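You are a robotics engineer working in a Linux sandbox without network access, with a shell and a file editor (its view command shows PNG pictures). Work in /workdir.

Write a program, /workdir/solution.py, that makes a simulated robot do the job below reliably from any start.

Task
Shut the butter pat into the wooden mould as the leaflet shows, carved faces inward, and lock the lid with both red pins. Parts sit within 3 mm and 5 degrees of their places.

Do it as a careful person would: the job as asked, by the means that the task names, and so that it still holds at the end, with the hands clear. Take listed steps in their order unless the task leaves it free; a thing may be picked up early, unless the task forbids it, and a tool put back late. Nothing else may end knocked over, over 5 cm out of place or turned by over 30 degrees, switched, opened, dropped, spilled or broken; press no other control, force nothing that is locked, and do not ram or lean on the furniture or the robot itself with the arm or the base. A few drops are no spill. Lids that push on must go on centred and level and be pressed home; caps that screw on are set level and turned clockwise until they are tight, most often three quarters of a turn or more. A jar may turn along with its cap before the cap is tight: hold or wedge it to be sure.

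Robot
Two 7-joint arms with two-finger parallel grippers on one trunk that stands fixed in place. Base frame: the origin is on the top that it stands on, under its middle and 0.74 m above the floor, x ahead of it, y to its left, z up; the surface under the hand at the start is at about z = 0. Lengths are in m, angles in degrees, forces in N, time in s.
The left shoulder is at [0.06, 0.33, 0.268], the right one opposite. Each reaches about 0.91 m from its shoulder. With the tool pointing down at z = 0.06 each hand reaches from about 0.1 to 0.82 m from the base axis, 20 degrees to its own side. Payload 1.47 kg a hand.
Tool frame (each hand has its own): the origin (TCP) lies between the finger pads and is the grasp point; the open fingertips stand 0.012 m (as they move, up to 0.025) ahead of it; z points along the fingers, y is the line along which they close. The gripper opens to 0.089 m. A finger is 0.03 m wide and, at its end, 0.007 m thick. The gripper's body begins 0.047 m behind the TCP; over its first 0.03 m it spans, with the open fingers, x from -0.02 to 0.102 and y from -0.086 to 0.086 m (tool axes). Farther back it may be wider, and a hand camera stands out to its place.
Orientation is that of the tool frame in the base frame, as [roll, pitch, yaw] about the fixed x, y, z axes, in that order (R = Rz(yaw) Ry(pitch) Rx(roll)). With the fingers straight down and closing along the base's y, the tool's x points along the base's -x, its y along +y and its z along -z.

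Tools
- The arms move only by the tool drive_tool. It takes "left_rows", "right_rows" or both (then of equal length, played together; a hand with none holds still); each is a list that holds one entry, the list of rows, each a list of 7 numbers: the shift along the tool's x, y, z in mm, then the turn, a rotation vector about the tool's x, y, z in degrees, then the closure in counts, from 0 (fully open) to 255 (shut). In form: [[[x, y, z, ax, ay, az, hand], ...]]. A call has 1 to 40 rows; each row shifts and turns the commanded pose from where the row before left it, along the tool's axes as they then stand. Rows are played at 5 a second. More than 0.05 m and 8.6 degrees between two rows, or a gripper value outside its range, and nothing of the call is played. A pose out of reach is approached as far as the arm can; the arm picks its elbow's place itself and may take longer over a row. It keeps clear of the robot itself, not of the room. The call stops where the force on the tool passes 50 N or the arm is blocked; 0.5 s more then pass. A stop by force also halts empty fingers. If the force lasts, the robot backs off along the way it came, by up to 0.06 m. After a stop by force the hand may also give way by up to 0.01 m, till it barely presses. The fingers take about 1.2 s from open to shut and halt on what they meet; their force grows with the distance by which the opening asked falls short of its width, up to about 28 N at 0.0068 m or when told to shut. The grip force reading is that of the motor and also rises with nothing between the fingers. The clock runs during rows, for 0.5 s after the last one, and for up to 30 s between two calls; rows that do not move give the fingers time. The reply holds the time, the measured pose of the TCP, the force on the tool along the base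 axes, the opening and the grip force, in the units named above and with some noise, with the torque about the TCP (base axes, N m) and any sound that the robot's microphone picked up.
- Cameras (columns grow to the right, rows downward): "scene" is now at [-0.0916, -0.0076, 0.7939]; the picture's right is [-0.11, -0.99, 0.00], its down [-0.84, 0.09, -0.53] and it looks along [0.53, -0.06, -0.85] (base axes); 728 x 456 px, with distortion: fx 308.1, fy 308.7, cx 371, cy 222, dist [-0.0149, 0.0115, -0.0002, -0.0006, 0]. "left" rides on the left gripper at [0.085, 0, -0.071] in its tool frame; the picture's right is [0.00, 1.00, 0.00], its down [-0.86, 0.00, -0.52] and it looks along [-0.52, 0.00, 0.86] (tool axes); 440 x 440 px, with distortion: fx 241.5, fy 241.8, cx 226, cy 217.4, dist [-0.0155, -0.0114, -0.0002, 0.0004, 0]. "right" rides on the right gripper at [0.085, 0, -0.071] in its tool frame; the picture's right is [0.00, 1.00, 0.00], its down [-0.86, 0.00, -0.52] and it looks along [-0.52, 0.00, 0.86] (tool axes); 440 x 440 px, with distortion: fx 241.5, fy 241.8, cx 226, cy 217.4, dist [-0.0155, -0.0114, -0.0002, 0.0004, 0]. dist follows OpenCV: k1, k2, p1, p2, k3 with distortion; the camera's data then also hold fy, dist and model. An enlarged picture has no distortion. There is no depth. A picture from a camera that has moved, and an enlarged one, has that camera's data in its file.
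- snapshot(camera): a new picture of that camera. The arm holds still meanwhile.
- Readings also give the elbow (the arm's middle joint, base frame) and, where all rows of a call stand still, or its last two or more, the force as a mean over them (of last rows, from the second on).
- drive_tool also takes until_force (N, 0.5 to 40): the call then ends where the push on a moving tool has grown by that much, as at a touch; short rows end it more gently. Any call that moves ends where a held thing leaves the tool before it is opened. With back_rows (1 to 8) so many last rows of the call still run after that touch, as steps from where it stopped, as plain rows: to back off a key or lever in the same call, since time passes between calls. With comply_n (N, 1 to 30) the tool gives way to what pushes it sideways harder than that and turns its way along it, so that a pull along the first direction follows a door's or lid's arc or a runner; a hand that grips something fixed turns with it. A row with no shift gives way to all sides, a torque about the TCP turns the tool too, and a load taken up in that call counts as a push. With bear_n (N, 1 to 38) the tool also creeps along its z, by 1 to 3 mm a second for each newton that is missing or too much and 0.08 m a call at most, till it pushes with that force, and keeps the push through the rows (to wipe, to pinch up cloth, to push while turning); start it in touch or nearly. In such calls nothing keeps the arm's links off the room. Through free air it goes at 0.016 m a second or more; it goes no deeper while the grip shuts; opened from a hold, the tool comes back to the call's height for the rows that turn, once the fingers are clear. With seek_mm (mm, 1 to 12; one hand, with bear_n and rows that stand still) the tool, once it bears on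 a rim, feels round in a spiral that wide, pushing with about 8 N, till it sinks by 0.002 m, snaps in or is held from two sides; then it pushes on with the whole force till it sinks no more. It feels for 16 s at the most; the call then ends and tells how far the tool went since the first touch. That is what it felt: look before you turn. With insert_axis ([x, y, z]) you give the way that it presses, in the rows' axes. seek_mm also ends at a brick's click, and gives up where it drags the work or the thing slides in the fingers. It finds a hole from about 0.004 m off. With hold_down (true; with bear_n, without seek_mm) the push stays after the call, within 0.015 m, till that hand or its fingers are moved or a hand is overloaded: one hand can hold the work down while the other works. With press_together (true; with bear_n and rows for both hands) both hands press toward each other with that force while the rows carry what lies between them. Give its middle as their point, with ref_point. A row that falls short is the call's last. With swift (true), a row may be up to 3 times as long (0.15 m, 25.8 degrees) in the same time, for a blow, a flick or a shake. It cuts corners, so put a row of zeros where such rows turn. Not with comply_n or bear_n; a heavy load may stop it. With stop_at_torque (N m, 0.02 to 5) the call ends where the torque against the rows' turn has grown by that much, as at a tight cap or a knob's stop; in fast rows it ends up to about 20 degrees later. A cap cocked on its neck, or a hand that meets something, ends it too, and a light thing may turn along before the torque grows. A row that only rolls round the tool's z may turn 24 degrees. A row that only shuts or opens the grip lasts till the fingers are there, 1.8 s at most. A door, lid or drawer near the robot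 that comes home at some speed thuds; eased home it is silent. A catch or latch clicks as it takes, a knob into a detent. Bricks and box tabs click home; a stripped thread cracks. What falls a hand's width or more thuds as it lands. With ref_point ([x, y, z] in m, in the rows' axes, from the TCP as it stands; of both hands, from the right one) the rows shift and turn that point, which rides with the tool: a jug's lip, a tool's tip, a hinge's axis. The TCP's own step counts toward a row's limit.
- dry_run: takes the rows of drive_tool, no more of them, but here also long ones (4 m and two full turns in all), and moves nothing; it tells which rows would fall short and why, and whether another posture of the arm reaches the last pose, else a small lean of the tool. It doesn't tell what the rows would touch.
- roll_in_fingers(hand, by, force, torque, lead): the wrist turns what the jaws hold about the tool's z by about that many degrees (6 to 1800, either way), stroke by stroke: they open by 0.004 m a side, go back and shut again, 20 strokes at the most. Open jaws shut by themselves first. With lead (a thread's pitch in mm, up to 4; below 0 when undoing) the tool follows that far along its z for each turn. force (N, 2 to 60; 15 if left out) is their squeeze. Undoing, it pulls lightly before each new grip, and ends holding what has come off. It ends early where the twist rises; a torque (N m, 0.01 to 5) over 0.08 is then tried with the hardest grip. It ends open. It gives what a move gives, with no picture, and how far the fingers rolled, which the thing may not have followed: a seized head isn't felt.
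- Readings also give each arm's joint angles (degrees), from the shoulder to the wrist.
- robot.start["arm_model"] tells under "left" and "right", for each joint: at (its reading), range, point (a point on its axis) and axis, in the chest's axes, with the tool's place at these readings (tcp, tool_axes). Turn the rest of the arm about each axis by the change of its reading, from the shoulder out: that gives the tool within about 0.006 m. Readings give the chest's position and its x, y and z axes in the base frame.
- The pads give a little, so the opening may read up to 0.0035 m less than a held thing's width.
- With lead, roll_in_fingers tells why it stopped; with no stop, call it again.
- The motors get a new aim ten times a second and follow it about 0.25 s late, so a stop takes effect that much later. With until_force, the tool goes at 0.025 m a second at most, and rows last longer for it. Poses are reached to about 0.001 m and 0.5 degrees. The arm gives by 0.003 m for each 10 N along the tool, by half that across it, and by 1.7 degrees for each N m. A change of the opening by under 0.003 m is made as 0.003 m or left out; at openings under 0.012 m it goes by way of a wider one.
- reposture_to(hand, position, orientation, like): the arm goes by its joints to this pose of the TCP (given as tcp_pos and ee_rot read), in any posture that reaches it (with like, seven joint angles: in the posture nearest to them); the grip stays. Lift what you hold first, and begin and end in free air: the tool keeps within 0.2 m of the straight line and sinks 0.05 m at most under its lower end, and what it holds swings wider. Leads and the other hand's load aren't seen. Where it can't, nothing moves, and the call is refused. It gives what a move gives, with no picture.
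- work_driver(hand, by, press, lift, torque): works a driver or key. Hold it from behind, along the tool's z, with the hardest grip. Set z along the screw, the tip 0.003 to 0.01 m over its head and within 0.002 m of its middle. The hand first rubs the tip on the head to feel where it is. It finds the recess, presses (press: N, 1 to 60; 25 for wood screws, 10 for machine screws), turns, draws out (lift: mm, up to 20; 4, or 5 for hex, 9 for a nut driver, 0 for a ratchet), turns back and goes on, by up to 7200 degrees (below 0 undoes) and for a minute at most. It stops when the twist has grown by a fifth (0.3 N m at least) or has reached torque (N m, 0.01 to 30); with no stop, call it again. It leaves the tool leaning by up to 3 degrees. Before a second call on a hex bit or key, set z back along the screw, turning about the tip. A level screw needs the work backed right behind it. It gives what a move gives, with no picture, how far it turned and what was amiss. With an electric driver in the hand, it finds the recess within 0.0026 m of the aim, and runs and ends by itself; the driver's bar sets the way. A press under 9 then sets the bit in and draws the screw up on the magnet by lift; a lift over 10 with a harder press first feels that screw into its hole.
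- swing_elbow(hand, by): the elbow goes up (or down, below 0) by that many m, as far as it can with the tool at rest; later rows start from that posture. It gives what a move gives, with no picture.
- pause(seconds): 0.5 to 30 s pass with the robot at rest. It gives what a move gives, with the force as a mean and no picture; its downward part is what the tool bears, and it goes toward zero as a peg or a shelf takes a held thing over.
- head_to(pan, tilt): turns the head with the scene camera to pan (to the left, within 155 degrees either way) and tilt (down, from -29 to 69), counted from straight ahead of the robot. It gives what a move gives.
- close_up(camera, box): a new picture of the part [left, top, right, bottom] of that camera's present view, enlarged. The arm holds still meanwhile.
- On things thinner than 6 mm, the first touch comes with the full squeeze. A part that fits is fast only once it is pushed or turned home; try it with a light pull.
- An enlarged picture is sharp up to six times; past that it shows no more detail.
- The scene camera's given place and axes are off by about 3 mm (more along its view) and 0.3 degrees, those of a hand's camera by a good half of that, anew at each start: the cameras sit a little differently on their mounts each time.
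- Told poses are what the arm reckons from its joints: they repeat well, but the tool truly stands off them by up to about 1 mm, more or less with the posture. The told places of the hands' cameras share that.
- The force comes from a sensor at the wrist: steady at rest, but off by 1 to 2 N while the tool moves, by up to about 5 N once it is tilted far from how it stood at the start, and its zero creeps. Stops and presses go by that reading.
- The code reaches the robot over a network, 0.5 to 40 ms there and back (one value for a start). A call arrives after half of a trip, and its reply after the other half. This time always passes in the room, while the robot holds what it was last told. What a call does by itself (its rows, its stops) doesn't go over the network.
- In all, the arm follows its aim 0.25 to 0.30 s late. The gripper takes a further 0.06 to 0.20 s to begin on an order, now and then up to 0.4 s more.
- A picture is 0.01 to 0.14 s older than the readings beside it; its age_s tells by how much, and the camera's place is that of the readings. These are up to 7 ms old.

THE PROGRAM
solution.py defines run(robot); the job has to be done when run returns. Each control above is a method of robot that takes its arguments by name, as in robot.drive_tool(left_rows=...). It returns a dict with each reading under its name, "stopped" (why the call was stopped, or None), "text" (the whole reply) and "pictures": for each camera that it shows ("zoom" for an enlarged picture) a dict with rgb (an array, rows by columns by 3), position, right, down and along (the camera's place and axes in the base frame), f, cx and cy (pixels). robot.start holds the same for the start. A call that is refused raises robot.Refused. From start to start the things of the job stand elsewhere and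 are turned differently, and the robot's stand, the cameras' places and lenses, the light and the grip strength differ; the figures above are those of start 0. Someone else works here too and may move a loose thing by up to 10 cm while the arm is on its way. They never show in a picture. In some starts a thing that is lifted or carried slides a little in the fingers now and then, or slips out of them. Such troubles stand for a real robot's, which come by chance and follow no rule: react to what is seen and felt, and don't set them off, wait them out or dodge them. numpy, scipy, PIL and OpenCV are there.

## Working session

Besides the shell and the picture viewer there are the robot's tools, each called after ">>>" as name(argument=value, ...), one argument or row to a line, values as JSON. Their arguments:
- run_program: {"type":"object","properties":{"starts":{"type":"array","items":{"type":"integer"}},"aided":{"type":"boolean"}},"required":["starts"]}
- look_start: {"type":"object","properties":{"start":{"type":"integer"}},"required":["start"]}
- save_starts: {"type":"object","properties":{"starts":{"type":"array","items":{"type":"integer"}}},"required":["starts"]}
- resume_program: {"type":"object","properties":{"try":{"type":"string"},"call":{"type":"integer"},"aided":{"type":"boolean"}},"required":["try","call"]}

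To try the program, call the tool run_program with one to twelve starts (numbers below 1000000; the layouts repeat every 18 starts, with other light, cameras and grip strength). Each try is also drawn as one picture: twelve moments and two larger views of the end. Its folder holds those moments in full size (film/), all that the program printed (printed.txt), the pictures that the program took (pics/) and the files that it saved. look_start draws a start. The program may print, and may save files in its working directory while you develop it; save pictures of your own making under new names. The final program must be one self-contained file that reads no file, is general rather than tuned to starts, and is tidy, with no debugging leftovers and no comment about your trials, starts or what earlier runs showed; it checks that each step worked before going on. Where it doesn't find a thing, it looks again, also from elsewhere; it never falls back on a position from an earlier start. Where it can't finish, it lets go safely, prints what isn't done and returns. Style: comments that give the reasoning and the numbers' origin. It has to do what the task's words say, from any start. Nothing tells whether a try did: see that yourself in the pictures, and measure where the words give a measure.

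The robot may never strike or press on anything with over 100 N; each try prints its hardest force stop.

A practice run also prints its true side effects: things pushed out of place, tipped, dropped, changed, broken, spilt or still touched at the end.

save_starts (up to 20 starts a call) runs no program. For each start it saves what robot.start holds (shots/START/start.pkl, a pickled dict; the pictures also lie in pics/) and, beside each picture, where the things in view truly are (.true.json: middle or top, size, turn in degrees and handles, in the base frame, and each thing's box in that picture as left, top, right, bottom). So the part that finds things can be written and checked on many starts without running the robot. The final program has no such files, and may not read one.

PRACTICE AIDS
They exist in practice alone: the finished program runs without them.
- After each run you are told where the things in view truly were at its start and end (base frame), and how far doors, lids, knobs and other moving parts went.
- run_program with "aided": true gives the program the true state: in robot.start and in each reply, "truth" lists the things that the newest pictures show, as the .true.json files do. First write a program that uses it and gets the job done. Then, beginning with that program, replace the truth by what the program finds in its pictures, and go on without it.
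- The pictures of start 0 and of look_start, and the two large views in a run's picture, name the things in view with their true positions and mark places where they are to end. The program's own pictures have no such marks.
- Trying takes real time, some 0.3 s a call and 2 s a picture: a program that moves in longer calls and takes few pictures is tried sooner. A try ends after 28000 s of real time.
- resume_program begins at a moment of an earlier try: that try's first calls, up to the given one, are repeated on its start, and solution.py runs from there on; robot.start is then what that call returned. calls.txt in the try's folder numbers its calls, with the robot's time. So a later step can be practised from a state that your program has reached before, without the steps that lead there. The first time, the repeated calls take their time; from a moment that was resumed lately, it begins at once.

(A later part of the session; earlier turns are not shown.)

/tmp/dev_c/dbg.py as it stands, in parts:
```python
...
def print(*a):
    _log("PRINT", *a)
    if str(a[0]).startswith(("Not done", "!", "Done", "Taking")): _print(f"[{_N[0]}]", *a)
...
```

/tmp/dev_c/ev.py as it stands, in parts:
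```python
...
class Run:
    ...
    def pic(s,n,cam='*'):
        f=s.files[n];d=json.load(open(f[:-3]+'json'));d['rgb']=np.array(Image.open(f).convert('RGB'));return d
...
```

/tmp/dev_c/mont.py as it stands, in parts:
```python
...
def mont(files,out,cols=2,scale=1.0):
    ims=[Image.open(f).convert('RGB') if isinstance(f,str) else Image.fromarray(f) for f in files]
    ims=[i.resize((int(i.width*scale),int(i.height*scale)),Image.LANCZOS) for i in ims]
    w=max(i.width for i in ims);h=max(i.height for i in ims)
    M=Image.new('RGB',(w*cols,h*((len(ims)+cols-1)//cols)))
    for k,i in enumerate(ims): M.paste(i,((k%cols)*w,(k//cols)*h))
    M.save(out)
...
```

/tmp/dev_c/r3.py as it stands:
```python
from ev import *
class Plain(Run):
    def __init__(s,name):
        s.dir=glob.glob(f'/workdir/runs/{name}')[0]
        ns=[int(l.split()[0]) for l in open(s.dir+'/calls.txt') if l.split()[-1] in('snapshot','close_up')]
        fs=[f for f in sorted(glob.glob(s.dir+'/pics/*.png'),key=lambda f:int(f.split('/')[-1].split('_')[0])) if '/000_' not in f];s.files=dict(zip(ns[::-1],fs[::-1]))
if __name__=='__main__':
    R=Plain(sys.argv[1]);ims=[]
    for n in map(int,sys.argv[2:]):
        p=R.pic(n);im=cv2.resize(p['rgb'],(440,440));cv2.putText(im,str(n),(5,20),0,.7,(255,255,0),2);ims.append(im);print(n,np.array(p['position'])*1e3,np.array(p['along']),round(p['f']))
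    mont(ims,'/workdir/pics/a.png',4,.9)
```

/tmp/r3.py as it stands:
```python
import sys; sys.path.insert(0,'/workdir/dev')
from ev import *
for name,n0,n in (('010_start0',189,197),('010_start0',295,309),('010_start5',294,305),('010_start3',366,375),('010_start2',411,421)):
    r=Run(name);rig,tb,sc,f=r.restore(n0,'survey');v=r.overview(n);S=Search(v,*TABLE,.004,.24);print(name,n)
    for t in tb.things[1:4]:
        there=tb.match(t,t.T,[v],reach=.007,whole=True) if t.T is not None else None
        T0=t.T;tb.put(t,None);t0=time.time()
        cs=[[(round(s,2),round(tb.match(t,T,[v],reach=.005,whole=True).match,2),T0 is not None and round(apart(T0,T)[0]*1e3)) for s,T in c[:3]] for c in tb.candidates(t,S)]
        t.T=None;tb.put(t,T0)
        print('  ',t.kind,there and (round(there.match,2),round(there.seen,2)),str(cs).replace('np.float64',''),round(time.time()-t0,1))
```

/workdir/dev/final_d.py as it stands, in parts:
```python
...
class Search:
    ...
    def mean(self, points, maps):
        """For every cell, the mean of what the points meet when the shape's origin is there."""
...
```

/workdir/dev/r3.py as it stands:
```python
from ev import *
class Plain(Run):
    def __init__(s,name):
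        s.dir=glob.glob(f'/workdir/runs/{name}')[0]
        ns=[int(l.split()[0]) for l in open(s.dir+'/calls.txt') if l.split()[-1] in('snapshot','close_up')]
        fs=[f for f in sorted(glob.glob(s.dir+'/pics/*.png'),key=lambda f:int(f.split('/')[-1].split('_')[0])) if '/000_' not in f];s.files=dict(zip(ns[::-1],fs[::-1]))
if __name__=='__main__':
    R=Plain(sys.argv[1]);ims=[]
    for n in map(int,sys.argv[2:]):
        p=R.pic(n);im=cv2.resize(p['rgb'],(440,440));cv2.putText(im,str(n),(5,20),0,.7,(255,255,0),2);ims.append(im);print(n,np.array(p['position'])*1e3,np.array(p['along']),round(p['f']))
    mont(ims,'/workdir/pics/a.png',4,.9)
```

>>> run_program(
  starts=[146,147,148,149,150,151,152,153,154,155,156,157],
)

```text
start 146: the program ran to its end; ended at 611 s after 546 calls; force stops 0; side effects: none; picture: runs/030_start146/film.png
truly, at the start (base frame, m): butter mould base middle [0.245, 0.145, 0.058], turned 6.0 degrees; tall carved side middle [0.411, 0.367, 0.044], turned -102.0 degrees; low carved side middle [0.353, 0.379, 0.04], turned -102.0 degrees; tall carved side middle [0.294, 0.391, 0.044], turned -102.0 degrees; butter pat middle [0.188, -0.134, 0.033], turned -70.0 degrees; mould lid middle [0.358, -0.283, 0.035], turned -107.0 degrees; locking pin middle [0.229, -0.192, 0.027], turned -90.0 degrees; locking pin middle [0.229, -0.257, 0.027], turned -90.0 degrees; butter mould leaflet middle [0.572, -0.183, 0.133], turned -91.0 degrees; butter board middle [0.294, -0.171, 0.013], turned -90.0 degrees; slotted rack middle [0.323, 0.385, 0.011], turned -102.0 degrees
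truly, at the end (base frame, m): butter mould base middle [0.244, 0.145, 0.058], turned 6.0 degrees; tall carved side middle [0.248, 0.105, 0.044], turned -174.0 degrees; low carved side middle [0.284, 0.149, 0.048], turned -84.0 degrees; tall carved side middle [0.24, 0.185, 0.044], turned 6.0 degrees; low carved side middle [0.204, 0.14, 0.048], turned 97.0 degrees; mould lid middle [0.245, 0.145, 0.093], turned -174.0 degrees; locking pin middle [0.322, 0.152, 0.095], turned 6.0 degrees; locking pin middle [0.167, 0.136, 0.095], turned -174.0 degrees
Taking stock again, as the lid has slipped out.
Done: the mould is shut and locked.

start 147: the program ran to its end; ended at 563 s after 497 calls; force stops 0; side effects: none; picture: runs/030_start147/film.png
truly, at the start (base frame, m): butter mould base middle [0.284, 0.156, 0.058], turned -174.0 degrees; tall carved side middle [0.41, 0.401, 0.044], turned -106.0 degrees; low carved side middle [0.352, 0.418, 0.04], turned -106.0 degrees; tall carved side middle [0.294, 0.435, 0.044], turned -106.0 degrees; low carved side middle [0.237, 0.452, 0.04], turned -106.0 degrees; butter pat middle [0.184, -0.123, 0.03], turned 154.0 degrees; mould lid middle [0.388, -0.282, 0.035], turned 67.0 degrees; locking pin middle [0.238, -0.235, 0.027], turned -105.0 degrees; locking pin middle [0.222, -0.298, 0.027], turned -105.0 degrees; slotted rack middle [0.323, 0.427, 0.011], turned -106.0 degrees; butter mould leaflet middle [0.613, -0.278, 0.133], turned -85.0 degrees; butter board middle [0.306, -0.232, 0.013], turned -105.0 degrees
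truly, at the end (base frame, m): butter mould base middle [0.284, 0.156, 0.058], turned -174.0 degrees; tall carved side middle [0.289, 0.117, 0.044], turned -174.0 degrees; low carved side middle [0.245, 0.153, 0.048], turned 97.0 degrees; tall carved side middle [0.28, 0.197, 0.044], turned 6.0 degrees; low carved side middle [0.323, 0.161, 0.048], turned -84.0 degrees; mould lid middle [0.285, 0.156, 0.093], turned 6.0 degrees; locking pin middle [0.362, 0.165, 0.095], turned 6.0 degrees; locking pin middle [0.207, 0.147, 0.095], turned 6.0 degrees
Done: the mould is shut and locked.

start 148: the program ran to its end; ended at 519 s after 490 calls; force stops 0; side effects: none; picture: runs/030_start148/film.png
truly, at the start (base frame, m): butter mould base middle [0.476, -0.148, 0.058], turned 129.0 degrees; tall carved side middle [0.173, 0.06, 0.044], turned -5.0 degrees; low carved side middle [0.168, 0.0, 0.04], turned -5.0 degrees; tall carved side middle [0.162, -0.06, 0.044], turned -5.0 degrees; low carved side middle [0.157, -0.12, 0.04], turned -5.0 degrees; butter pat middle [0.739, -0.207, 0.023], turned -39.0 degrees; mould lid middle [0.719, 0.071, 0.035], turned 172.0 degrees; locking pin middle [0.76, -0.09, 0.027], turned 0.0 degrees; locking pin middle [0.825, -0.09, 0.027], turned 0.0 degrees; slotted rack middle [0.165, -0.03, 0.011], turned -5.0 degrees
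truly, at the end (base frame, m): butter mould base middle [0.477, -0.147, 0.058], turned 129.0 degrees; tall carved side middle [0.446, -0.171, 0.044], turned 129.0 degrees; low carved side middle [0.452, -0.115, 0.048], turned 39.0 degrees; tall carved side middle [0.508, -0.122, 0.044], turned -51.0 degrees; low carved side middle [0.502, -0.178, 0.048], turned -141.0 degrees; mould lid middle [0.478, -0.147, 0.093], turned 129.0 degrees; locking pin middle [0.525, -0.208, 0.095], turned -52.0 degrees; locking pin middle [0.428, -0.086, 0.095], turned -52.0 degrees; thermos pump button middle [0.48, 0.71, 0.304], slid to -0.0 (shut 0.0, open 0.026); pump thermos lid middle [0.48, 0.709, 0.275], turned to 0.0 degrees (shut 0.0, open 100.0); pump thermos middle [0.48, 0.709, 0.135], turned 0.0 degrees; dinner plate middle [0.22, 0.63, 0.021], turned -90.0 degrees
truly, parts that move: pump thermos lid turns from 0 (shut) to 100 (open) degrees: 0 at the start, 0 to 0 on the way, 0 at the end; thermos pump button slides from 0 (shut) to 26 (open) mm: -0 at the start, -0 to -0 on the way, -0 at the end
Done: the mould is shut and locked.

start 149: the program ran to its end; ended at 771 s after 637 calls; force stops 0; side effects: none; picture: runs/030_start149/film.png
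truly, at the start (base frame, m): butter mould base middle [0.196, 0.143, 0.058], turned -67.0 degrees; tall carved side middle [0.414, 0.417, 0.044], turned -77.0 degrees; low carved side middle [0.356, 0.403, 0.04], turned -77.0 degrees; tall carved side middle [0.297, 0.39, 0.044], turned -77.0 degrees; low carved side middle [0.239, 0.376, 0.04], turned -77.0 degrees; butter pat middle [0.195, -0.111, 0.033], turned -100.0 degrees; mould lid middle [0.361, -0.294, 0.035], turned -88.0 degrees; locking pin middle [0.236, -0.209, 0.027], turned -85.0 degrees; locking pin middle [0.242, -0.273, 0.027], turned -85.0 degrees; butter mould leaflet middle [0.607, -0.15, 0.133], turned -87.0 degrees; slotted rack middle [0.326, 0.396, 0.011], turned -77.0 degrees; butter board middle [0.299, -0.183, 0.013], turned -85.0 degrees
truly, at the end (base frame, m): butter mould base middle [0.196, 0.142, 0.058], turned -67.0 degrees; tall carved side middle [0.232, 0.157, 0.044], turned -67.0 degrees; low carved side middle [0.211, 0.105, 0.048], turned -157.0 degrees; tall carved side middle [0.158, 0.126, 0.044], turned 113.0 degrees; low carved side middle [0.179, 0.178, 0.048], turned 23.0 degrees; mould lid middle [0.196, 0.142, 0.093], turned -66.0 degrees; locking pin middle [0.165, 0.215, 0.095], turned 12.0 degrees; locking pin middle [0.228, 0.071, 0.095], turned -66.0 degrees
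Taking stock again, as the lid has slipped out.
Taking stock again, as the pin has slid too far in the fingers.
Done: the mould is shut and locked.

start 150: the program ran to its end; ended at 727 s after 612 calls; force stops 0; side effects: none; picture: runs/030_start150/film.png
truly, at the start (base frame, m): butter mould base middle [0.471, -0.037, 0.058], turned 106.0 degrees; tall carved side middle [0.159, 0.063, 0.044], turned 7.0 degrees; low carved side middle [0.166, 0.004, 0.04], turned 7.0 degrees; tall carved side middle [0.173, -0.056, 0.044], turned 7.0 degrees; low carved side middle [0.18, -0.116, 0.04], turned 7.0 degrees; butter pat middle [0.741, -0.207, 0.029], turned 19.0 degrees; mould lid middle [0.701, 0.043, 0.035], turned -170.0 degrees; locking pin middle [0.783, -0.116, 0.027], turned 5.0 degrees; locking pin middle [0.848, -0.11, 0.027], turned 5.0 degrees; slotted rack middle [0.17, -0.026, 0.011], turned 7.0 degrees
truly, at the end (base frame, m): butter mould base middle [0.472, -0.037, 0.058], turned 106.0 degrees; tall carved side middle [0.511, -0.026, 0.044], turned -74.0 degrees; low carved side middle [0.461, 0.001, 0.048], turned 16.0 degrees; tall carved side middle [0.433, -0.048, 0.044], turned 106.0 degrees; low carved side middle [0.483, -0.076, 0.048], turned -164.0 degrees; mould lid middle [0.472, -0.036, 0.093], turned 106.0 degrees; locking pin middle [0.451, 0.037, 0.095], turned -74.0 degrees; locking pin middle [0.493, -0.112, 0.095], turned -74.0 degrees; thermos pump button middle [0.48, 0.71, 0.304], slid to -0.0 (shut 0.0, open 0.026); pump thermos lid middle [0.48, 0.709, 0.275], turned to 0.0 degrees (shut 0.0, open 100.0); pump thermos middle [0.48, 0.709, 0.135], turned 0.0 degrees; dinner plate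 middle [0.22, 0.63, 0.021], turned -90.0 degrees
truly, parts that move: pump thermos lid turns from 0 (shut) to 100 (open) degrees: 0 at the start, 0 to 0 on the way, 0 at the end; thermos pump button slides from 0 (shut) to 26 (open) mm: -0 at the start, -0 to -0 on the way, -0 at the end
Taking stock again, as the pin has slid too far in the fingers.
Done: the mould is shut and locked.

start 151: the program ran to its end; ended at 484 s after 471 calls; force stops 0; side effects: none; picture: runs/030_start151/film.png
truly, at the start (base frame, m): butter mould base middle [0.332, 0.118, 0.058], turned -17.0 degrees; tall carved side middle [0.415, 0.37, 0.044], turned -90.0 degrees; low carved side middle [0.355, 0.37, 0.04], turned -90.0 degrees; tall carved side middle [0.295, 0.37, 0.044], turned -90.0 degrees; low carved side middle [0.235, 0.37, 0.04], turned -90.0 degrees; butter pat middle [0.181, -0.151, 0.03], turned -125.0 degrees; mould lid middle [0.359, -0.257, 0.035], turned 87.0 degrees; locking pin middle [0.26, -0.21, 0.027], turned -90.0 degrees; locking pin middle [0.26, -0.275, 0.027], turned -90.0 degrees; butter mould leaflet middle [0.63, -0.259, 0.133], turned -90.0 degrees; butter board middle [0.325, -0.19, 0.013], turned -90.0 degrees; slotted rack middle [0.325, 0.37, 0.011], turned -90.0 degrees
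truly, at the end (base frame, m): butter mould base middle [0.332, 0.118, 0.058], turned -16.0 degrees; tall carved side middle [0.321, 0.079, 0.044], turned 164.0 degrees; low carved side middle [0.37, 0.107, 0.048], turned -106.0 degrees; tall carved side middle [0.343, 0.156, 0.044], turned -16.0 degrees; low carved side middle [0.293, 0.129, 0.048], turned 74.0 degrees; mould lid middle [0.332, 0.118, 0.093], turned 164.0 degrees; locking pin middle [0.406, 0.095, 0.095], turned -17.0 degrees; locking pin middle [0.256, 0.139, 0.095], turned -16.0 degrees
Done: the mould is shut and locked.

start 152: the program ran to its end; ended at 616 s after 544 calls; force stops 0; side effects: none; picture: runs/030_start152/film.png
truly, at the start (base frame, m): butter mould base middle [0.418, -0.075, 0.058], turned 106.0 degrees; tall carved side middle [0.168, 0.064, 0.044], turned 1.0 degrees; low carved side middle [0.169, 0.004, 0.04], turned 1.0 degrees; tall carved side middle [0.17, -0.056, 0.044], turned 1.0 degrees; low carved side middle [0.171, -0.116, 0.04], turned 1.0 degrees; butter pat middle [0.689, -0.285, 0.023], turned 91.0 degrees; mould lid middle [0.655, 0.011, 0.035], turned -112.0 degrees; locking pin middle [0.774, -0.093, 0.027], turned 1.0 degrees; locking pin middle [0.839, -0.092, 0.027], turned 1.0 degrees; slotted rack middle [0.17, -0.026, 0.011], turned 1.0 degrees
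truly, at the end (base frame, m): butter mould base middle [0.418, -0.075, 0.058], turned 106.0 degrees; tall carved side middle [0.379, -0.086, 0.044], turned 106.0 degrees; low carved side middle [0.407, -0.037, 0.048], turned 16.0 degrees; tall carved side middle [0.457, -0.064, 0.044], turned -74.0 degrees; low carved side middle [0.429, -0.114, 0.048], turned -164.0 degrees; butter pat middle [0.418, -0.076, 0.041], turned 109.0 degrees; mould lid middle [0.418, -0.076, 0.093], turned -74.0 degrees; locking pin middle [0.395, 0.0, 0.095], turned -74.0 degrees; locking pin middle [0.439, -0.151, 0.095], turned -74.0 degrees; thermos pump button middle [0.48, 0.71, 0.304], slid to -0.0 (shut 0.0, open 0.026); pump thermos lid middle [0.48, 0.709, 0.275], turned to 0.0 degrees (shut 0.0, open 100.0); pump thermos middle [0.48, 0.709, 0.135], turned 0.0 degrees; dinner plate middle [0.22, 0.63, 0.021], turned -90.0 degrees
truly, parts that move: pump thermos lid turns from 0 (shut) to 100 (open) degrees: 0 at the start, 0 to 0 on the way, 0 at the end; thermos pump button slides from 0 (shut) to 26 (open) mm: -0 at the start, -0 to -0 on the way, -0 at the end
Taking stock again, as the left hand was stopped: stopped in row 9 (left hand): the held thing left the tool; the commanded pose is now the measured one.
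Done: the mould is shut and locked.

start 153: the program ran to its end; ended at 563 s after 505 calls; force stops 0; side effects: none; picture: runs/030_start153/film.png
truly, at the start (base frame, m): butter mould base middle [0.243, 0.094, 0.058], turned -162.0 degrees; tall carved side middle [0.406, 0.337, 0.044], turned -109.0 degrees; low carved side middle [0.349, 0.356, 0.04], turned -109.0 degrees; tall carved side middle [0.292, 0.375, 0.044], turned -109.0 degrees; butter pat middle [0.118, -0.119, 0.023], turned -36.0 degrees; mould lid middle [0.39, -0.301, 0.035], turned -113.0 degrees; locking pin middle [0.26, -0.21, 0.027], turned -90.0 degrees; locking pin middle [0.26, -0.275, 0.027], turned -90.0 degrees; butter mould leaflet middle [0.603, -0.255, 0.133], turned -85.0 degrees; butter board middle [0.325, -0.19, 0.013], turned -90.0 degrees; slotted rack middle [0.321, 0.366, 0.011], turned -109.0 degrees
truly, at the end (base frame, m): butter mould base middle [0.243, 0.094, 0.058], turned -162.0 degrees; tall carved side middle [0.255, 0.056, 0.044], turned -162.0 degrees; low carved side middle [0.204, 0.081, 0.048], turned 108.0 degrees; tall carved side middle [0.231, 0.132, 0.044], turned 18.0 degrees; low carved side middle [0.281, 0.106, 0.048], turned -72.0 degrees; mould lid middle [0.243, 0.094, 0.093], turned -162.0 degrees; locking pin middle [0.317, 0.116, 0.095], turned 17.0 degrees; locking pin middle [0.168, 0.069, 0.095], turned 18.0 degrees
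Done: the mould is shut and locked.

start 154: the program ran to its end; ended at 544 s after 500 calls; force stops 0; side effects: none; picture: runs/030_start154/film.png
truly, at the start (base frame, m): butter mould base middle [0.281, 0.127, 0.058], turned 0.0 degrees; tall carved side middle [0.408, 0.405, 0.044], turned -78.0 degrees; low carved side middle [0.349, 0.392, 0.04], turned -78.0 degrees; tall carved side middle [0.29, 0.379, 0.044], turned -78.0 degrees; low carved side middle [0.232, 0.366, 0.04], turned -78.0 degrees; butter pat middle [0.077, -0.119, 0.023], turned -140.0 degrees; mould lid middle [0.38, -0.261, 0.035], turned -83.0 degrees; locking pin middle [0.26, -0.21, 0.027], turned -90.0 degrees; locking pin middle [0.26, -0.275, 0.027], turned -90.0 degrees; butter board middle [0.325, -0.19, 0.013], turned -90.0 degrees; butter mould leaflet middle [0.573, -0.252, 0.133], turned -91.0 degrees; slotted rack middle [0.32, 0.386, 0.011], turned -78.0 degrees
truly, at the end (base frame, m): butter mould base middle [0.281, 0.128, 0.058], turned 0.0 degrees; tall carved side middle [0.281, 0.088, 0.044], turned 179.0 degrees; low carved side middle [0.241, 0.129, 0.048], turned 90.0 degrees; tall carved side middle [0.281, 0.168, 0.044], turned -1.0 degrees; low carved side middle [0.32, 0.128, 0.048], turned -90.0 degrees; mould lid middle [0.281, 0.128, 0.093], turned 180.0 degrees; locking pin middle [0.203, 0.127, 0.095], turned 0.0 degrees; locking pin middle [0.359, 0.128, 0.095], turned -1.0 degrees
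Taking stock again, as the left hand was stopped: stopped in row 4 (left hand): the held thing left the tool; the commanded pose is now the measured one.
Done: the mould is shut and locked.

start 155: the program ran to its end; ended at 570 s after 510 calls; force stops 0; side effects: none; picture: runs/030_start155/film.png
truly, at the start (base frame, m): butter mould base middle [0.456, -0.097, 0.058], turned -101.0 degrees; tall carved side middle [0.212, 0.068, 0.044], turned -3.0 degrees; low carved side middle [0.209, 0.008, 0.04], turned -3.0 degrees; tall carved side middle [0.205, -0.052, 0.044], turned -3.0 degrees; low carved side middle [0.202, -0.111, 0.04], turned -3.0 degrees; butter pat middle [0.718, -0.207, 0.023], turned -177.0 degrees; mould lid middle [0.679, 0.079, 0.035], turned 175.0 degrees; locking pin middle [0.76, -0.09, 0.027], turned 0.0 degrees; locking pin middle [0.825, -0.09, 0.027], turned 0.0 degrees; slotted rack middle [0.207, -0.022, 0.011], turned -3.0 degrees; butter board middle [0.74, -0.025, 0.013], turned 0.0 degrees
truly, at the end (base frame, m): butter mould base middle [0.457, -0.097, 0.058], turned -102.0 degrees; tall carved side middle [0.496, -0.106, 0.044], turned -102.0 degrees; low carved side middle [0.465, -0.058, 0.048], turned -12.0 degrees; tall carved side middle [0.418, -0.089, 0.044], turned 78.0 degrees; low carved side middle [0.449, -0.136, 0.048], turned 168.0 degrees; butter pat middle [0.457, -0.097, 0.041], turned 172.0 degrees; mould lid middle [0.457, -0.097, 0.093], turned -102.0 degrees; locking pin middle [0.473, -0.022, 0.095], turned 80.0 degrees; locking pin middle [0.44, -0.174, 0.095], turned 78.0 degrees; thermos pump button middle [0.48, 0.71, 0.304], slid to -0.0 (shut 0.0,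 open 0.026); pump thermos lid middle [0.48, 0.709, 0.275], turned to 0.0 degrees (shut 0.0, open 100.0); pump thermos middle [0.48, 0.709, 0.135], turned 0.0 degrees; dinner plate middle [0.22, 0.63, 0.021], turned -90.0 degrees
truly, parts that move: pump thermos lid turns from 0 (shut) to 100 (open) degrees: 0 at the start, 0 to 0 on the way, 0 at the end; thermos pump button slides from 0 (shut) to 26 (open) mm: -0 at the start, -0 to -0 on the way, -0 at the end
Done: the mould is shut and locked.

start 156: the program ran to its end; ended at 563 s after 482 calls; force stops 0; side effects: none; picture: runs/030_start156/film.png
truly, at the start (base frame, m): butter mould base middle [0.215, 0.111, 0.058], turned 11.0 degrees; tall carved side middle [0.358, 0.4, 0.044], turned -74.0 degrees; low carved side middle [0.3, 0.384, 0.04], turned -74.0 degrees; tall carved side middle [0.242, 0.367, 0.044], turned -74.0 degrees; low carved side middle [0.184, 0.351, 0.04], turned -74.0 degrees; butter pat middle [0.128, -0.166, 0.029], turned 149.0 degrees; mould lid middle [0.341, -0.338, 0.035], turned 88.0 degrees; locking pin middle [0.21, -0.26, 0.027], turned -90.0 degrees; locking pin middle [0.21, -0.325, 0.027], turned -90.0 degrees; butter mould leaflet middle [0.567, -0.28, 0.133], turned -87.0 degrees; butter board middle [0.275, -0.24, 0.013], turned -90.0 degrees; slotted rack middle [0.271, 0.376, 0.011], turned -74.0 degrees
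truly, at the end (base frame, m): butter mould base middle [0.215, 0.112, 0.058], turned 11.0 degrees; tall carved side middle [0.223, 0.072, 0.044], turned -169.0 degrees; low carved side middle [0.255, 0.119, 0.048], turned -79.0 degrees; tall carved side middle [0.208, 0.151, 0.044], turned 11.0 degrees; low carved side middle [0.176, 0.104, 0.048], turned 101.0 degrees; mould lid middle [0.215, 0.112, 0.093], turned 11.0 degrees; locking pin middle [0.291, 0.126, 0.095], turned 11.0 degrees; locking pin middle [0.138, 0.097, 0.095], turned -169.0 degrees
Done: the mould is shut and locked.

start 157: the program ran to its end; ended at 601 s after 523 calls; force stops 0; side effects: none; picture: runs/030_start157/film.png
truly, at the start (base frame, m): butter mould base middle [0.325, -0.252, 0.058], turned -35.0 degrees; tall carved side middle [0.414, 0.136, 0.044], turned -80.0 degrees; low carved side middle [0.355, 0.126, 0.04], turned -80.0 degrees; tall carved side middle [0.296, 0.115, 0.044], turned -80.0 degrees; low carved side middle [0.237, 0.105, 0.04], turned -80.0 degrees; butter pat middle [0.19, -0.505, 0.033], turned -153.0 degrees; mould lid middle [0.373, -0.526, 0.035], turned -80.0 degrees; locking pin middle [0.253, -0.567, 0.027], turned -80.0 degrees; locking pin middle [0.264, -0.631, 0.027], turned -80.0 degrees; slotted rack middle [0.326, 0.121, 0.011], turned -80.0 degrees
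truly, at the end (base frame, m): butter mould base middle [0.325, -0.252, 0.058], turned -34.0 degrees; tall carved side middle [0.348, -0.219, 0.044], turned -34.0 degrees; low carved side middle [0.292, -0.23, 0.048], turned 55.0 degrees; tall carved side middle [0.302, -0.285, 0.044], turned 145.0 degrees; low carved side middle [0.358, -0.275, 0.048], turned -125.0 degrees; butter pat middle [0.325, -0.251, 0.041], turned -53.0 degrees; mould lid middle [0.325, -0.252, 0.093], turned -34.0 degrees; locking pin middle [0.26, -0.208, 0.095], turned -35.0 degrees; locking pin middle [0.39, -0.296, 0.095], turned -34.0 degrees
Taking stock again, as the left hand was stopped: stopped in row 5 (left hand): the held thing left the tool; the commanded pose is now the measured one.
Done: the mould is shut and locked.
```

```bash
cd /workdir && cat > dev/v6.py <<'E'
import numpy as np
D={
146:((.244,.145,6),[(.248,.105,-174),(.284,.149,-84),(.24,.185,6),(.204,.14,97)],(.245,.145,-174),[(.322,.152),(.167,.136)]),
147:((.284,.156,-174),[(.289,.117,-174),(.245,.153,97),(.28,.197,6),(.323,.161,-84)],(.285,.156,6),[(.362,.165),(.207,.147)]),
148:((.477,-.147,129),[(.446,-.171,129),(.452,-.115,39),(.508,-.122,-51),(.502,-.178,-141)],(.478,-.147,129),[(.525,-.208),(.428,-.086)]),
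149:((.196,.142,-67),[(.232,.157,-67),(.211,.105,-157),(.158,.126,113),(.179,.178,23)],(.196,.142,-66),[(.165,.215),(.228,.071)]),
150:((.472,-.037,106),[(.511,-.026,-74),(.461,.001,16),(.433,-.048,106),(.483,-.076,-164)],(.472,-.036,106),[(.451,.037),(.493,-.112)]),
151:((.332,.118,-16),[(.321,.079,164),(.37,.107,-106),(.343,.156,-16),(.293,.129,74)],(.332,.118,164),[(.406,.095),(.256,.139)]),
152:((.418,-.075,106),[(.379,-.086,106),(.407,-.037,16),(.457,-.064,-74),(.429,-.114,-164)],(.418,-.076,-74),[(.395,0),(.439,-.151)]),
153:((.243,.094,-162),[(.255,.056,-162),(.204,.081,108),(.231,.132,18),(.281,.106,-72)],(.243,.094,-162),[(.317,.116),(.168,.069)]),
154:((.281,.128,0),[(.281,.088,179),(.241,.129,90),(.281,.168,-1),(.32,.128,-90)],(.281,.128,180),[(.203,.127),(.359,.128)]),
155:((.457,-.097,-102),[(.496,-.106,-102),(.465,-.058,-12),(.418,-.089,78),(.449,-.136,168)],(.457,-.097,-102),[(.473,-.022),(.44,-.174)]),
156:((.215,.112,11),[(.223,.072,-169),(.255,.119,-79),(.208,.151,11),(.176,.104,101)],(.215,.112,11),[(.291,.126),(.138,.097)]),
157:((.325,-.252,-34),[(.348,-.219,-34),(.292,-.23,55),(.302,-.285,145),(.358,-.275,-125)],(.325,-.252,-34),[(.26,-.208),(.39,-.296)]),
}
for s,(b,sides,lid,pins) in D.items():
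    c=np.array(b[:2]); a=np.radians(b[2]); ex=np.array([np.cos(a),np.sin(a)])
    es=[np.linalg.norm(np.array(x[:2])-c-.04*np.array([-np.sin(np.radians(x[2])),np.cos(np.radians(x[2]))]))*1e3 for x in sides]
    ang=max(abs((x[2]-b[2]+45)%90-45) for x in sides+[lid])
    ep=[min(np.linalg.norm(np.array(p)-c-k*.078*ex) for k in(1,-1))*1e3 for p in pins]
    print(s,'sides',np.round(es,1),'lid',round(float(np.linalg.norm(np.array(lid[:2])-c))*1e3,1),'worst angle',ang,'pins',np.round(ep,1))
E
python3 dev/v6.py
cd dev && cat > v7.py <<'E'
from r3 import *
ims=[]
for s in range(146,158):
    R=Plain(f'030_start{s}');ns=sorted(R.files)
    # the picture before the lid goes on that shows most butter inside dark wood: last one with much yellow
    best=None
    for n in ns:
        if '_scene' in R.files[n]: continue
        p=R.pic(n)
        if p['rgb'].shape[0]!=440: continue
        a=p['rgb'][120:320,120:320].astype(float)+1
        y=((a[...,1]/a[...,0]>.84)&(a[...,2]/a[...,1]<.62)&(a[...,1]>120)).mean()
        if y>.06 and p['f']<700: best=n
    last=[n for n in ns if R.pic(n)['rgb'].shape[0]==440][-2] if 0 else ns[-2]
    for n in (best or ns[0],last):
        im=cv2.resize(R.pic(n)['rgb'],(440,440));cv2.putText(im,f'{s}:{n}',(5,28),0,.9,(0,255,255),2);ims.append(im)
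mont(ims,'/workdir/pics/a.png',6,.7)
E
python3 v7.py
```

```text
146 sides [0.3 0.3 0.3 0.3] lid 1.0 worst angle 1 pins [1.2 1. ]
147 sides [1.1 2.  1.2 1.1] lid 1.0 worst angle 1 pins [0.9 1. ]
148 sides [1.2 0.9 0.2 0.2] lid 1.0 worst angle 0 pins [1.2 0.4]
149 sides [1.  0.7 1.2 1.6] lid 0.0 worst angle 1 pins [1.3 1.7]
150 sides [0.6 0.5 0.6 0.6] lid 1.0 worst angle 0 pins [1.1 0.5]
151 sides [0.6 0.5 0.5 0.6] lid 0.0 worst angle 0 pins [1.8 1.1]
152 sides [0.6 0.5 0.6 0.6] lid 1.0 worst angle 0 pins [1.5 1.1]
153 sides [0.4 1.2 0.4 0.4] lid 0.0 worst angle 0 pins [2.1 1.2]
154 sides [0.7 1.  0.7 1. ] lid 0.0 worst angle 1 pins [1. 0.]
155 sides [0.7 0.3 0.3 0.3] lid 0.0 worst angle 0 pins [1.3 1.1]
156 sides [0.8 1.  0.7 0.5] lid 0.0 worst angle 0 pins [1.  0.4]
157 sides [0.7 1.  0.2 0.2] lid 0.0 worst angle 1 pins [0.5 0.5]
```

View /workdir/pics/a.png

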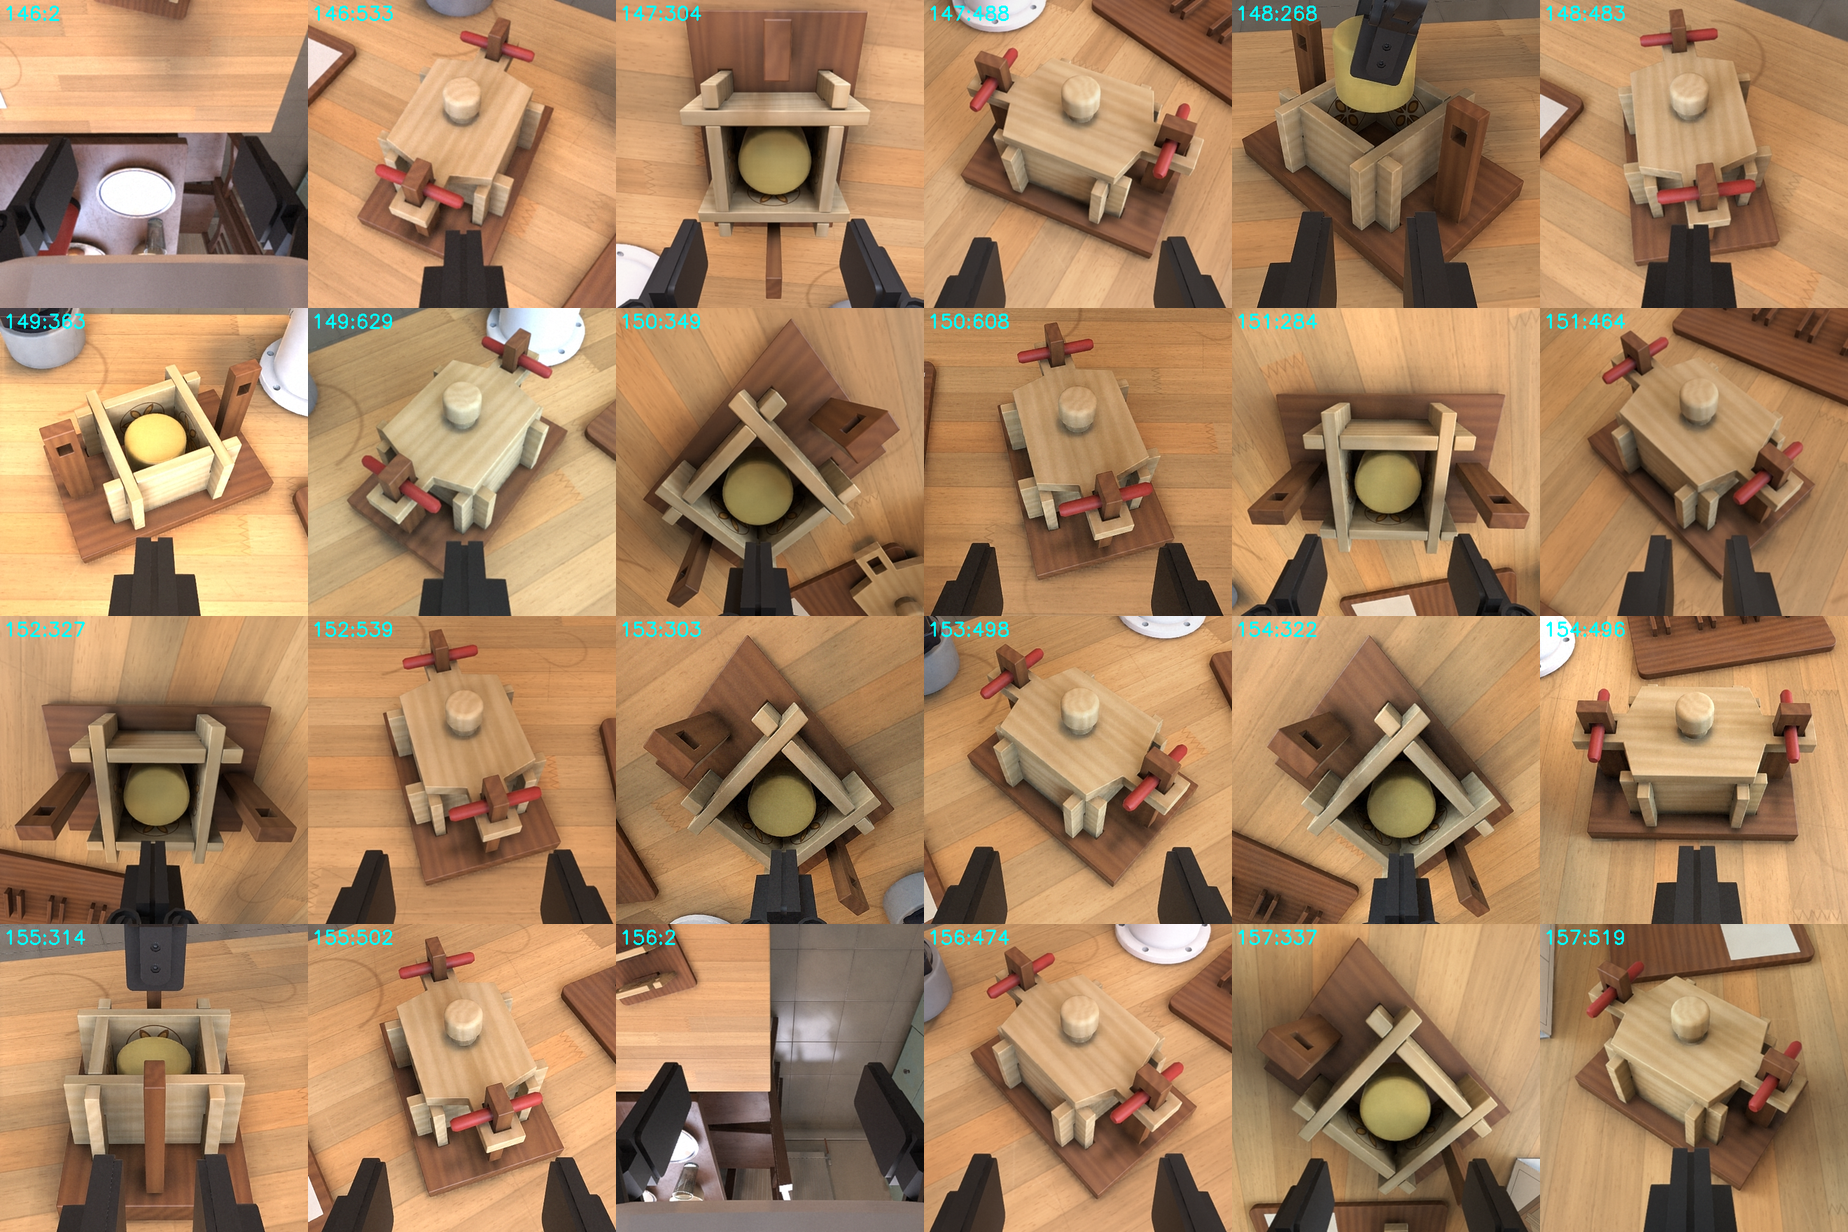

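```bash
cd /workdir && cmp solution.py dev/final_d.py && echo same && wc -l solution.py && ls && ls tries 2>/dev/null | tail -15; cat dev/r3.py
```

```text
same
2380 solution.py
__pycache__
dev
dev_bak1
dev_bak2
pics
runs
shots
solution.py
start0
tab.py
from ev import *
class Plain(Run):
    def __init__(s,name):
        s.dir=glob.glob(f'/workdir/runs/{name}')[0]
        ns=[int(l.split()[0]) for l in open(s.dir+'/calls.txt') if l.split()[-1] in('snapshot','close_up')]
        fs=[f for f in sorted(glob.glob(s.dir+'/pics/*.png'),key=lambda f:int(f.split('/')[-1].split('_')[0])) if '/000_' not in f];s.files=dict(zip(ns[::-1],fs[::-1]))
if __name__=='__main__':
    R=Plain(sys.argv[1]);ims=[]
    for n in map(int,sys.argv[2:]):
        p=R.pic(n);im=cv2.resize(p['rgb'],(440,440));cv2.putText(im,str(n),(5,20),0,.7,(255,255,0),2);ims.append(im);print(n,np.array(p['position'])*1e3,np.array(p['along']),round(p['f']))
    mont(ims,'/workdir/pics/a.png',4,.9)
```

View /workdir/pics/a.png

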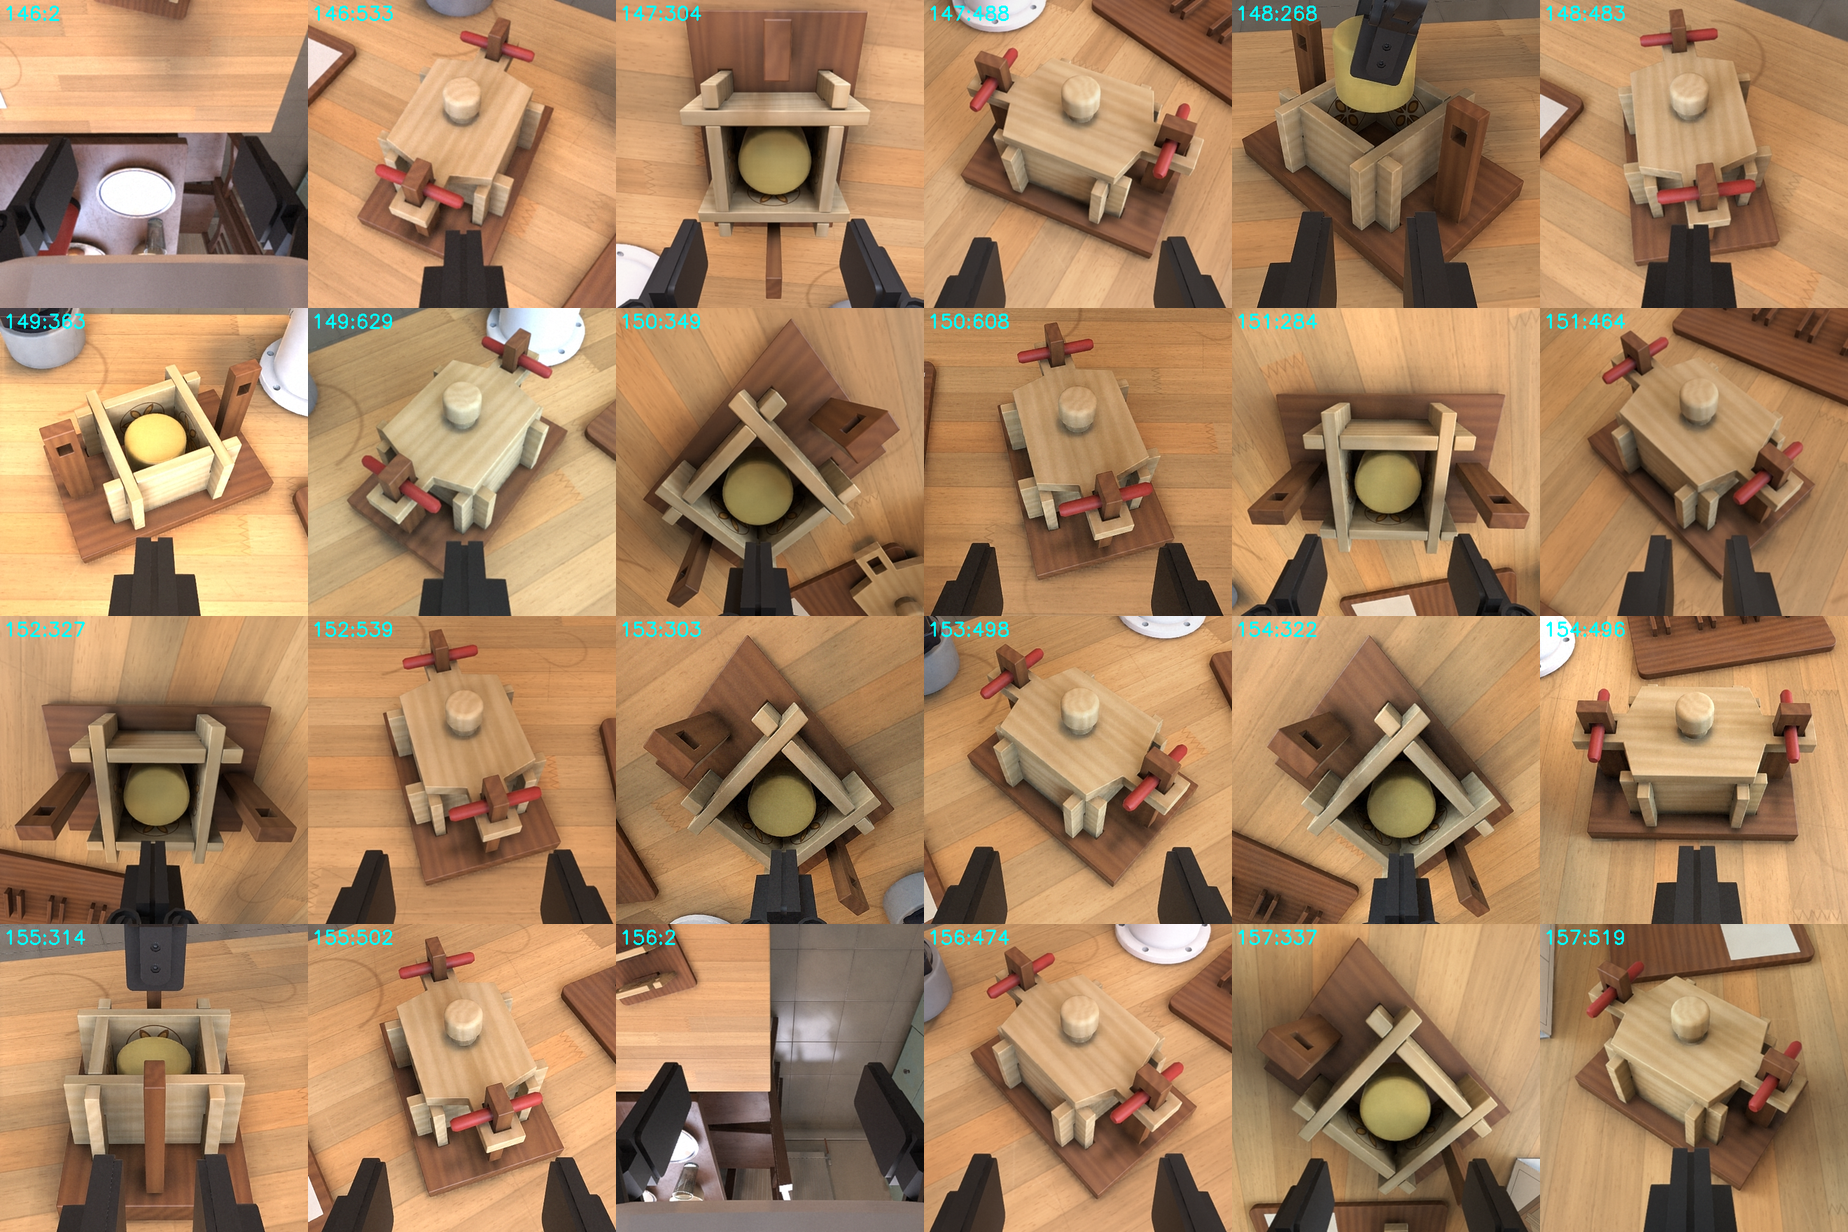

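```bash
cd /workdir && for s in 146 148 156; do echo "== $s"; cat runs/030_start$s/printed.txt | head -40; grep -E "snapshot|close_up" runs/030_start$s/calls.txt | awk '$1>230 && $1<400' | tr '\n' ';' | cut -c1-1800; echo; done
```

```text
== 146
Taking stock again, as the lid has slipped out.
Done: the mould is shut and locked.
232 242.7 s close_up;233 242.7 s close_up;234 242.7 s close_up;235 242.8 s close_up;243 271.4 s snapshot;244 271.6 s close_up;246 273.0 s snapshot;247 273.1 s close_up;249 274.7 s snapshot;250 274.7 s close_up;260 290.0 s snapshot;263 296.5 s close_up;264 297.0 s close_up;267 301.3 s close_up;268 301.7 s close_up;269 301.7 s close_up;287 314.6 s close_up;288 315.0 s close_up;289 315.0 s close_up;293 320.4 s close_up;294 320.8 s close_up;295 320.9 s close_up;302 334.1 s close_up;303 334.5 s close_up;304 334.6 s close_up;312 353.2 s snapshot;313 353.3 s close_up;315 354.6 s snapshot;316 354.7 s close_up;318 356.5 s snapshot;319 356.6 s close_up;329 372.2 s close_up;331 373.9 s close_up;335 383.2 s snapshot;336 383.2 s close_up;337 383.2 s close_up;338 383.3 s close_up;339 383.3 s close_up;342 390.1 s close_up;345 398.6 s close_up;352 412.6 s snapshot;353 413.1 s close_up;355 415.1 s snapshot;356 415.5 s close_up;358 417.6 s snapshot;359 418.0 s close_up;365 429.3 s snapshot;368 435.1 s close_up;369 435.2 s close_up;372 437.6 s close_up;373 437.7 s close_up;374 437.7 s close_up;375 437.8 s close_up;384 445.9 s close_up;385 446.0 s close_up;386 446.0 s close_up;387 446.1 s close_up;391 450.4 s close_up;392 450.5 s close_up;393 450.5 s close_up;394 450.6 s close_up;

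== 148
Done: the mould is shut and locked.
233 251.8 s close_up;234 251.9 s close_up;235 251.9 s close_up;236 251.9 s close_up;242 267.9 s snapshot;243 268.0 s close_up;245 269.6 s snapshot;246 269.6 s close_up;248 271.4 s snapshot;249 271.5 s close_up;259 287.6 s snapshot;262 292.4 s close_up;263 292.4 s close_up;266 296.1 s close_up;267 296.1 s close_up;268 296.2 s close_up;284 307.9 s close_up;285 308.0 s close_up;286 308.0 s close_up;290 313.1 s close_up;291 313.1 s close_up;292 313.2 s close_up;299 325.9 s snapshot;300 326.0 s close_up;302 327.6 s snapshot;303 327.7 s close_up;305 329.3 s snapshot;306 329.4 s close_up;312 339.5 s snapshot;317 348.5 s close_up;318 348.5 s close_up;321 351.0 s close_up;322 351.0 s close_up;323 351.0 s close_up;324 351.1 s close_up;332 357.8 s close_up;333 357.9 s close_up;334 357.9 s close_up;335 357.9 s close_up;339 362.3 s close_up;340 362.3 s close_up;341 362.3 s close_up;342 362.4 s close_up;347 375.8 s snapshot;348 375.9 s close_up;350 377.3 s snapshot;351 377.4 s close_up;353 379.0 s snapshot;354 379.1 s close_up;360 389.3 s snapshot;364 398.3 s close_up;365 398.4 s close_up;368 401.7 s close_up;369 401.7 s close_up;370 401.8 s close_up;378 408.1 s close_up;379 408.8 s close_up;380 408.8 s close_up;385 414.9 s close_up;386 414.9 s close_up;387 415.0 s close_up;392 419.0 s close_up;393 419.1 s close_up;394 419.1 s close_up;398 421.6 s close_up;399 421.6 s close_up;

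== 156
Done: the mould is shut and locked.
231 254.3 s close_up;238 273.5 s snapshot;239 273.8 s close_up;241 275.5 s snapshot;242 275.7 s close_up;244 277.5 s snapshot;245 277.8 s close_up;254 291.9 s snapshot;258 300.2 s close_up;259 300.3 s close_up;262 304.6 s close_up;263 304.6 s close_up;264 304.7 s close_up;280 317.3 s close_up;281 317.4 s close_up;282 317.5 s close_up;286 323.1 s close_up;287 323.2 s close_up;288 323.3 s close_up;295 338.3 s close_up;296 338.4 s close_up;297 338.5 s close_up;304 352.7 s snapshot;305 352.8 s close_up;307 354.5 s snapshot;308 354.6 s close_up;310 356.4 s snapshot;311 356.5 s close_up;318 369.5 s snapshot;321 375.6 s close_up;322 375.7 s close_up;325 385.0 s close_up;326 385.1 s close_up;327 385.2 s close_up;328 385.3 s close_up;337 393.9 s close_up;338 394.0 s close_up;339 394.1 s close_up;340 394.2 s close_up;344 398.8 s close_up;345 398.9 s close_up;346 398.9 s close_up;347 399.0 s close_up;356 417.9 s snapshot;357 418.0 s close_up;359 419.6 s snapshot;360 419.8 s close_up;362 421.4 s snapshot;363 421.5 s close_up;370 433.4 s snapshot;373 440.3 s close_up;374 440.4 s close_up;377 443.7 s close_up;378 443.8 s close_up;379 443.9 s close_up;387 450.4 s close_up;388 450.5 s close_up;389 450.6 s close_up;394 456.8 s close_up;395 456.9 s close_up;396 457.0 s close_up;
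```

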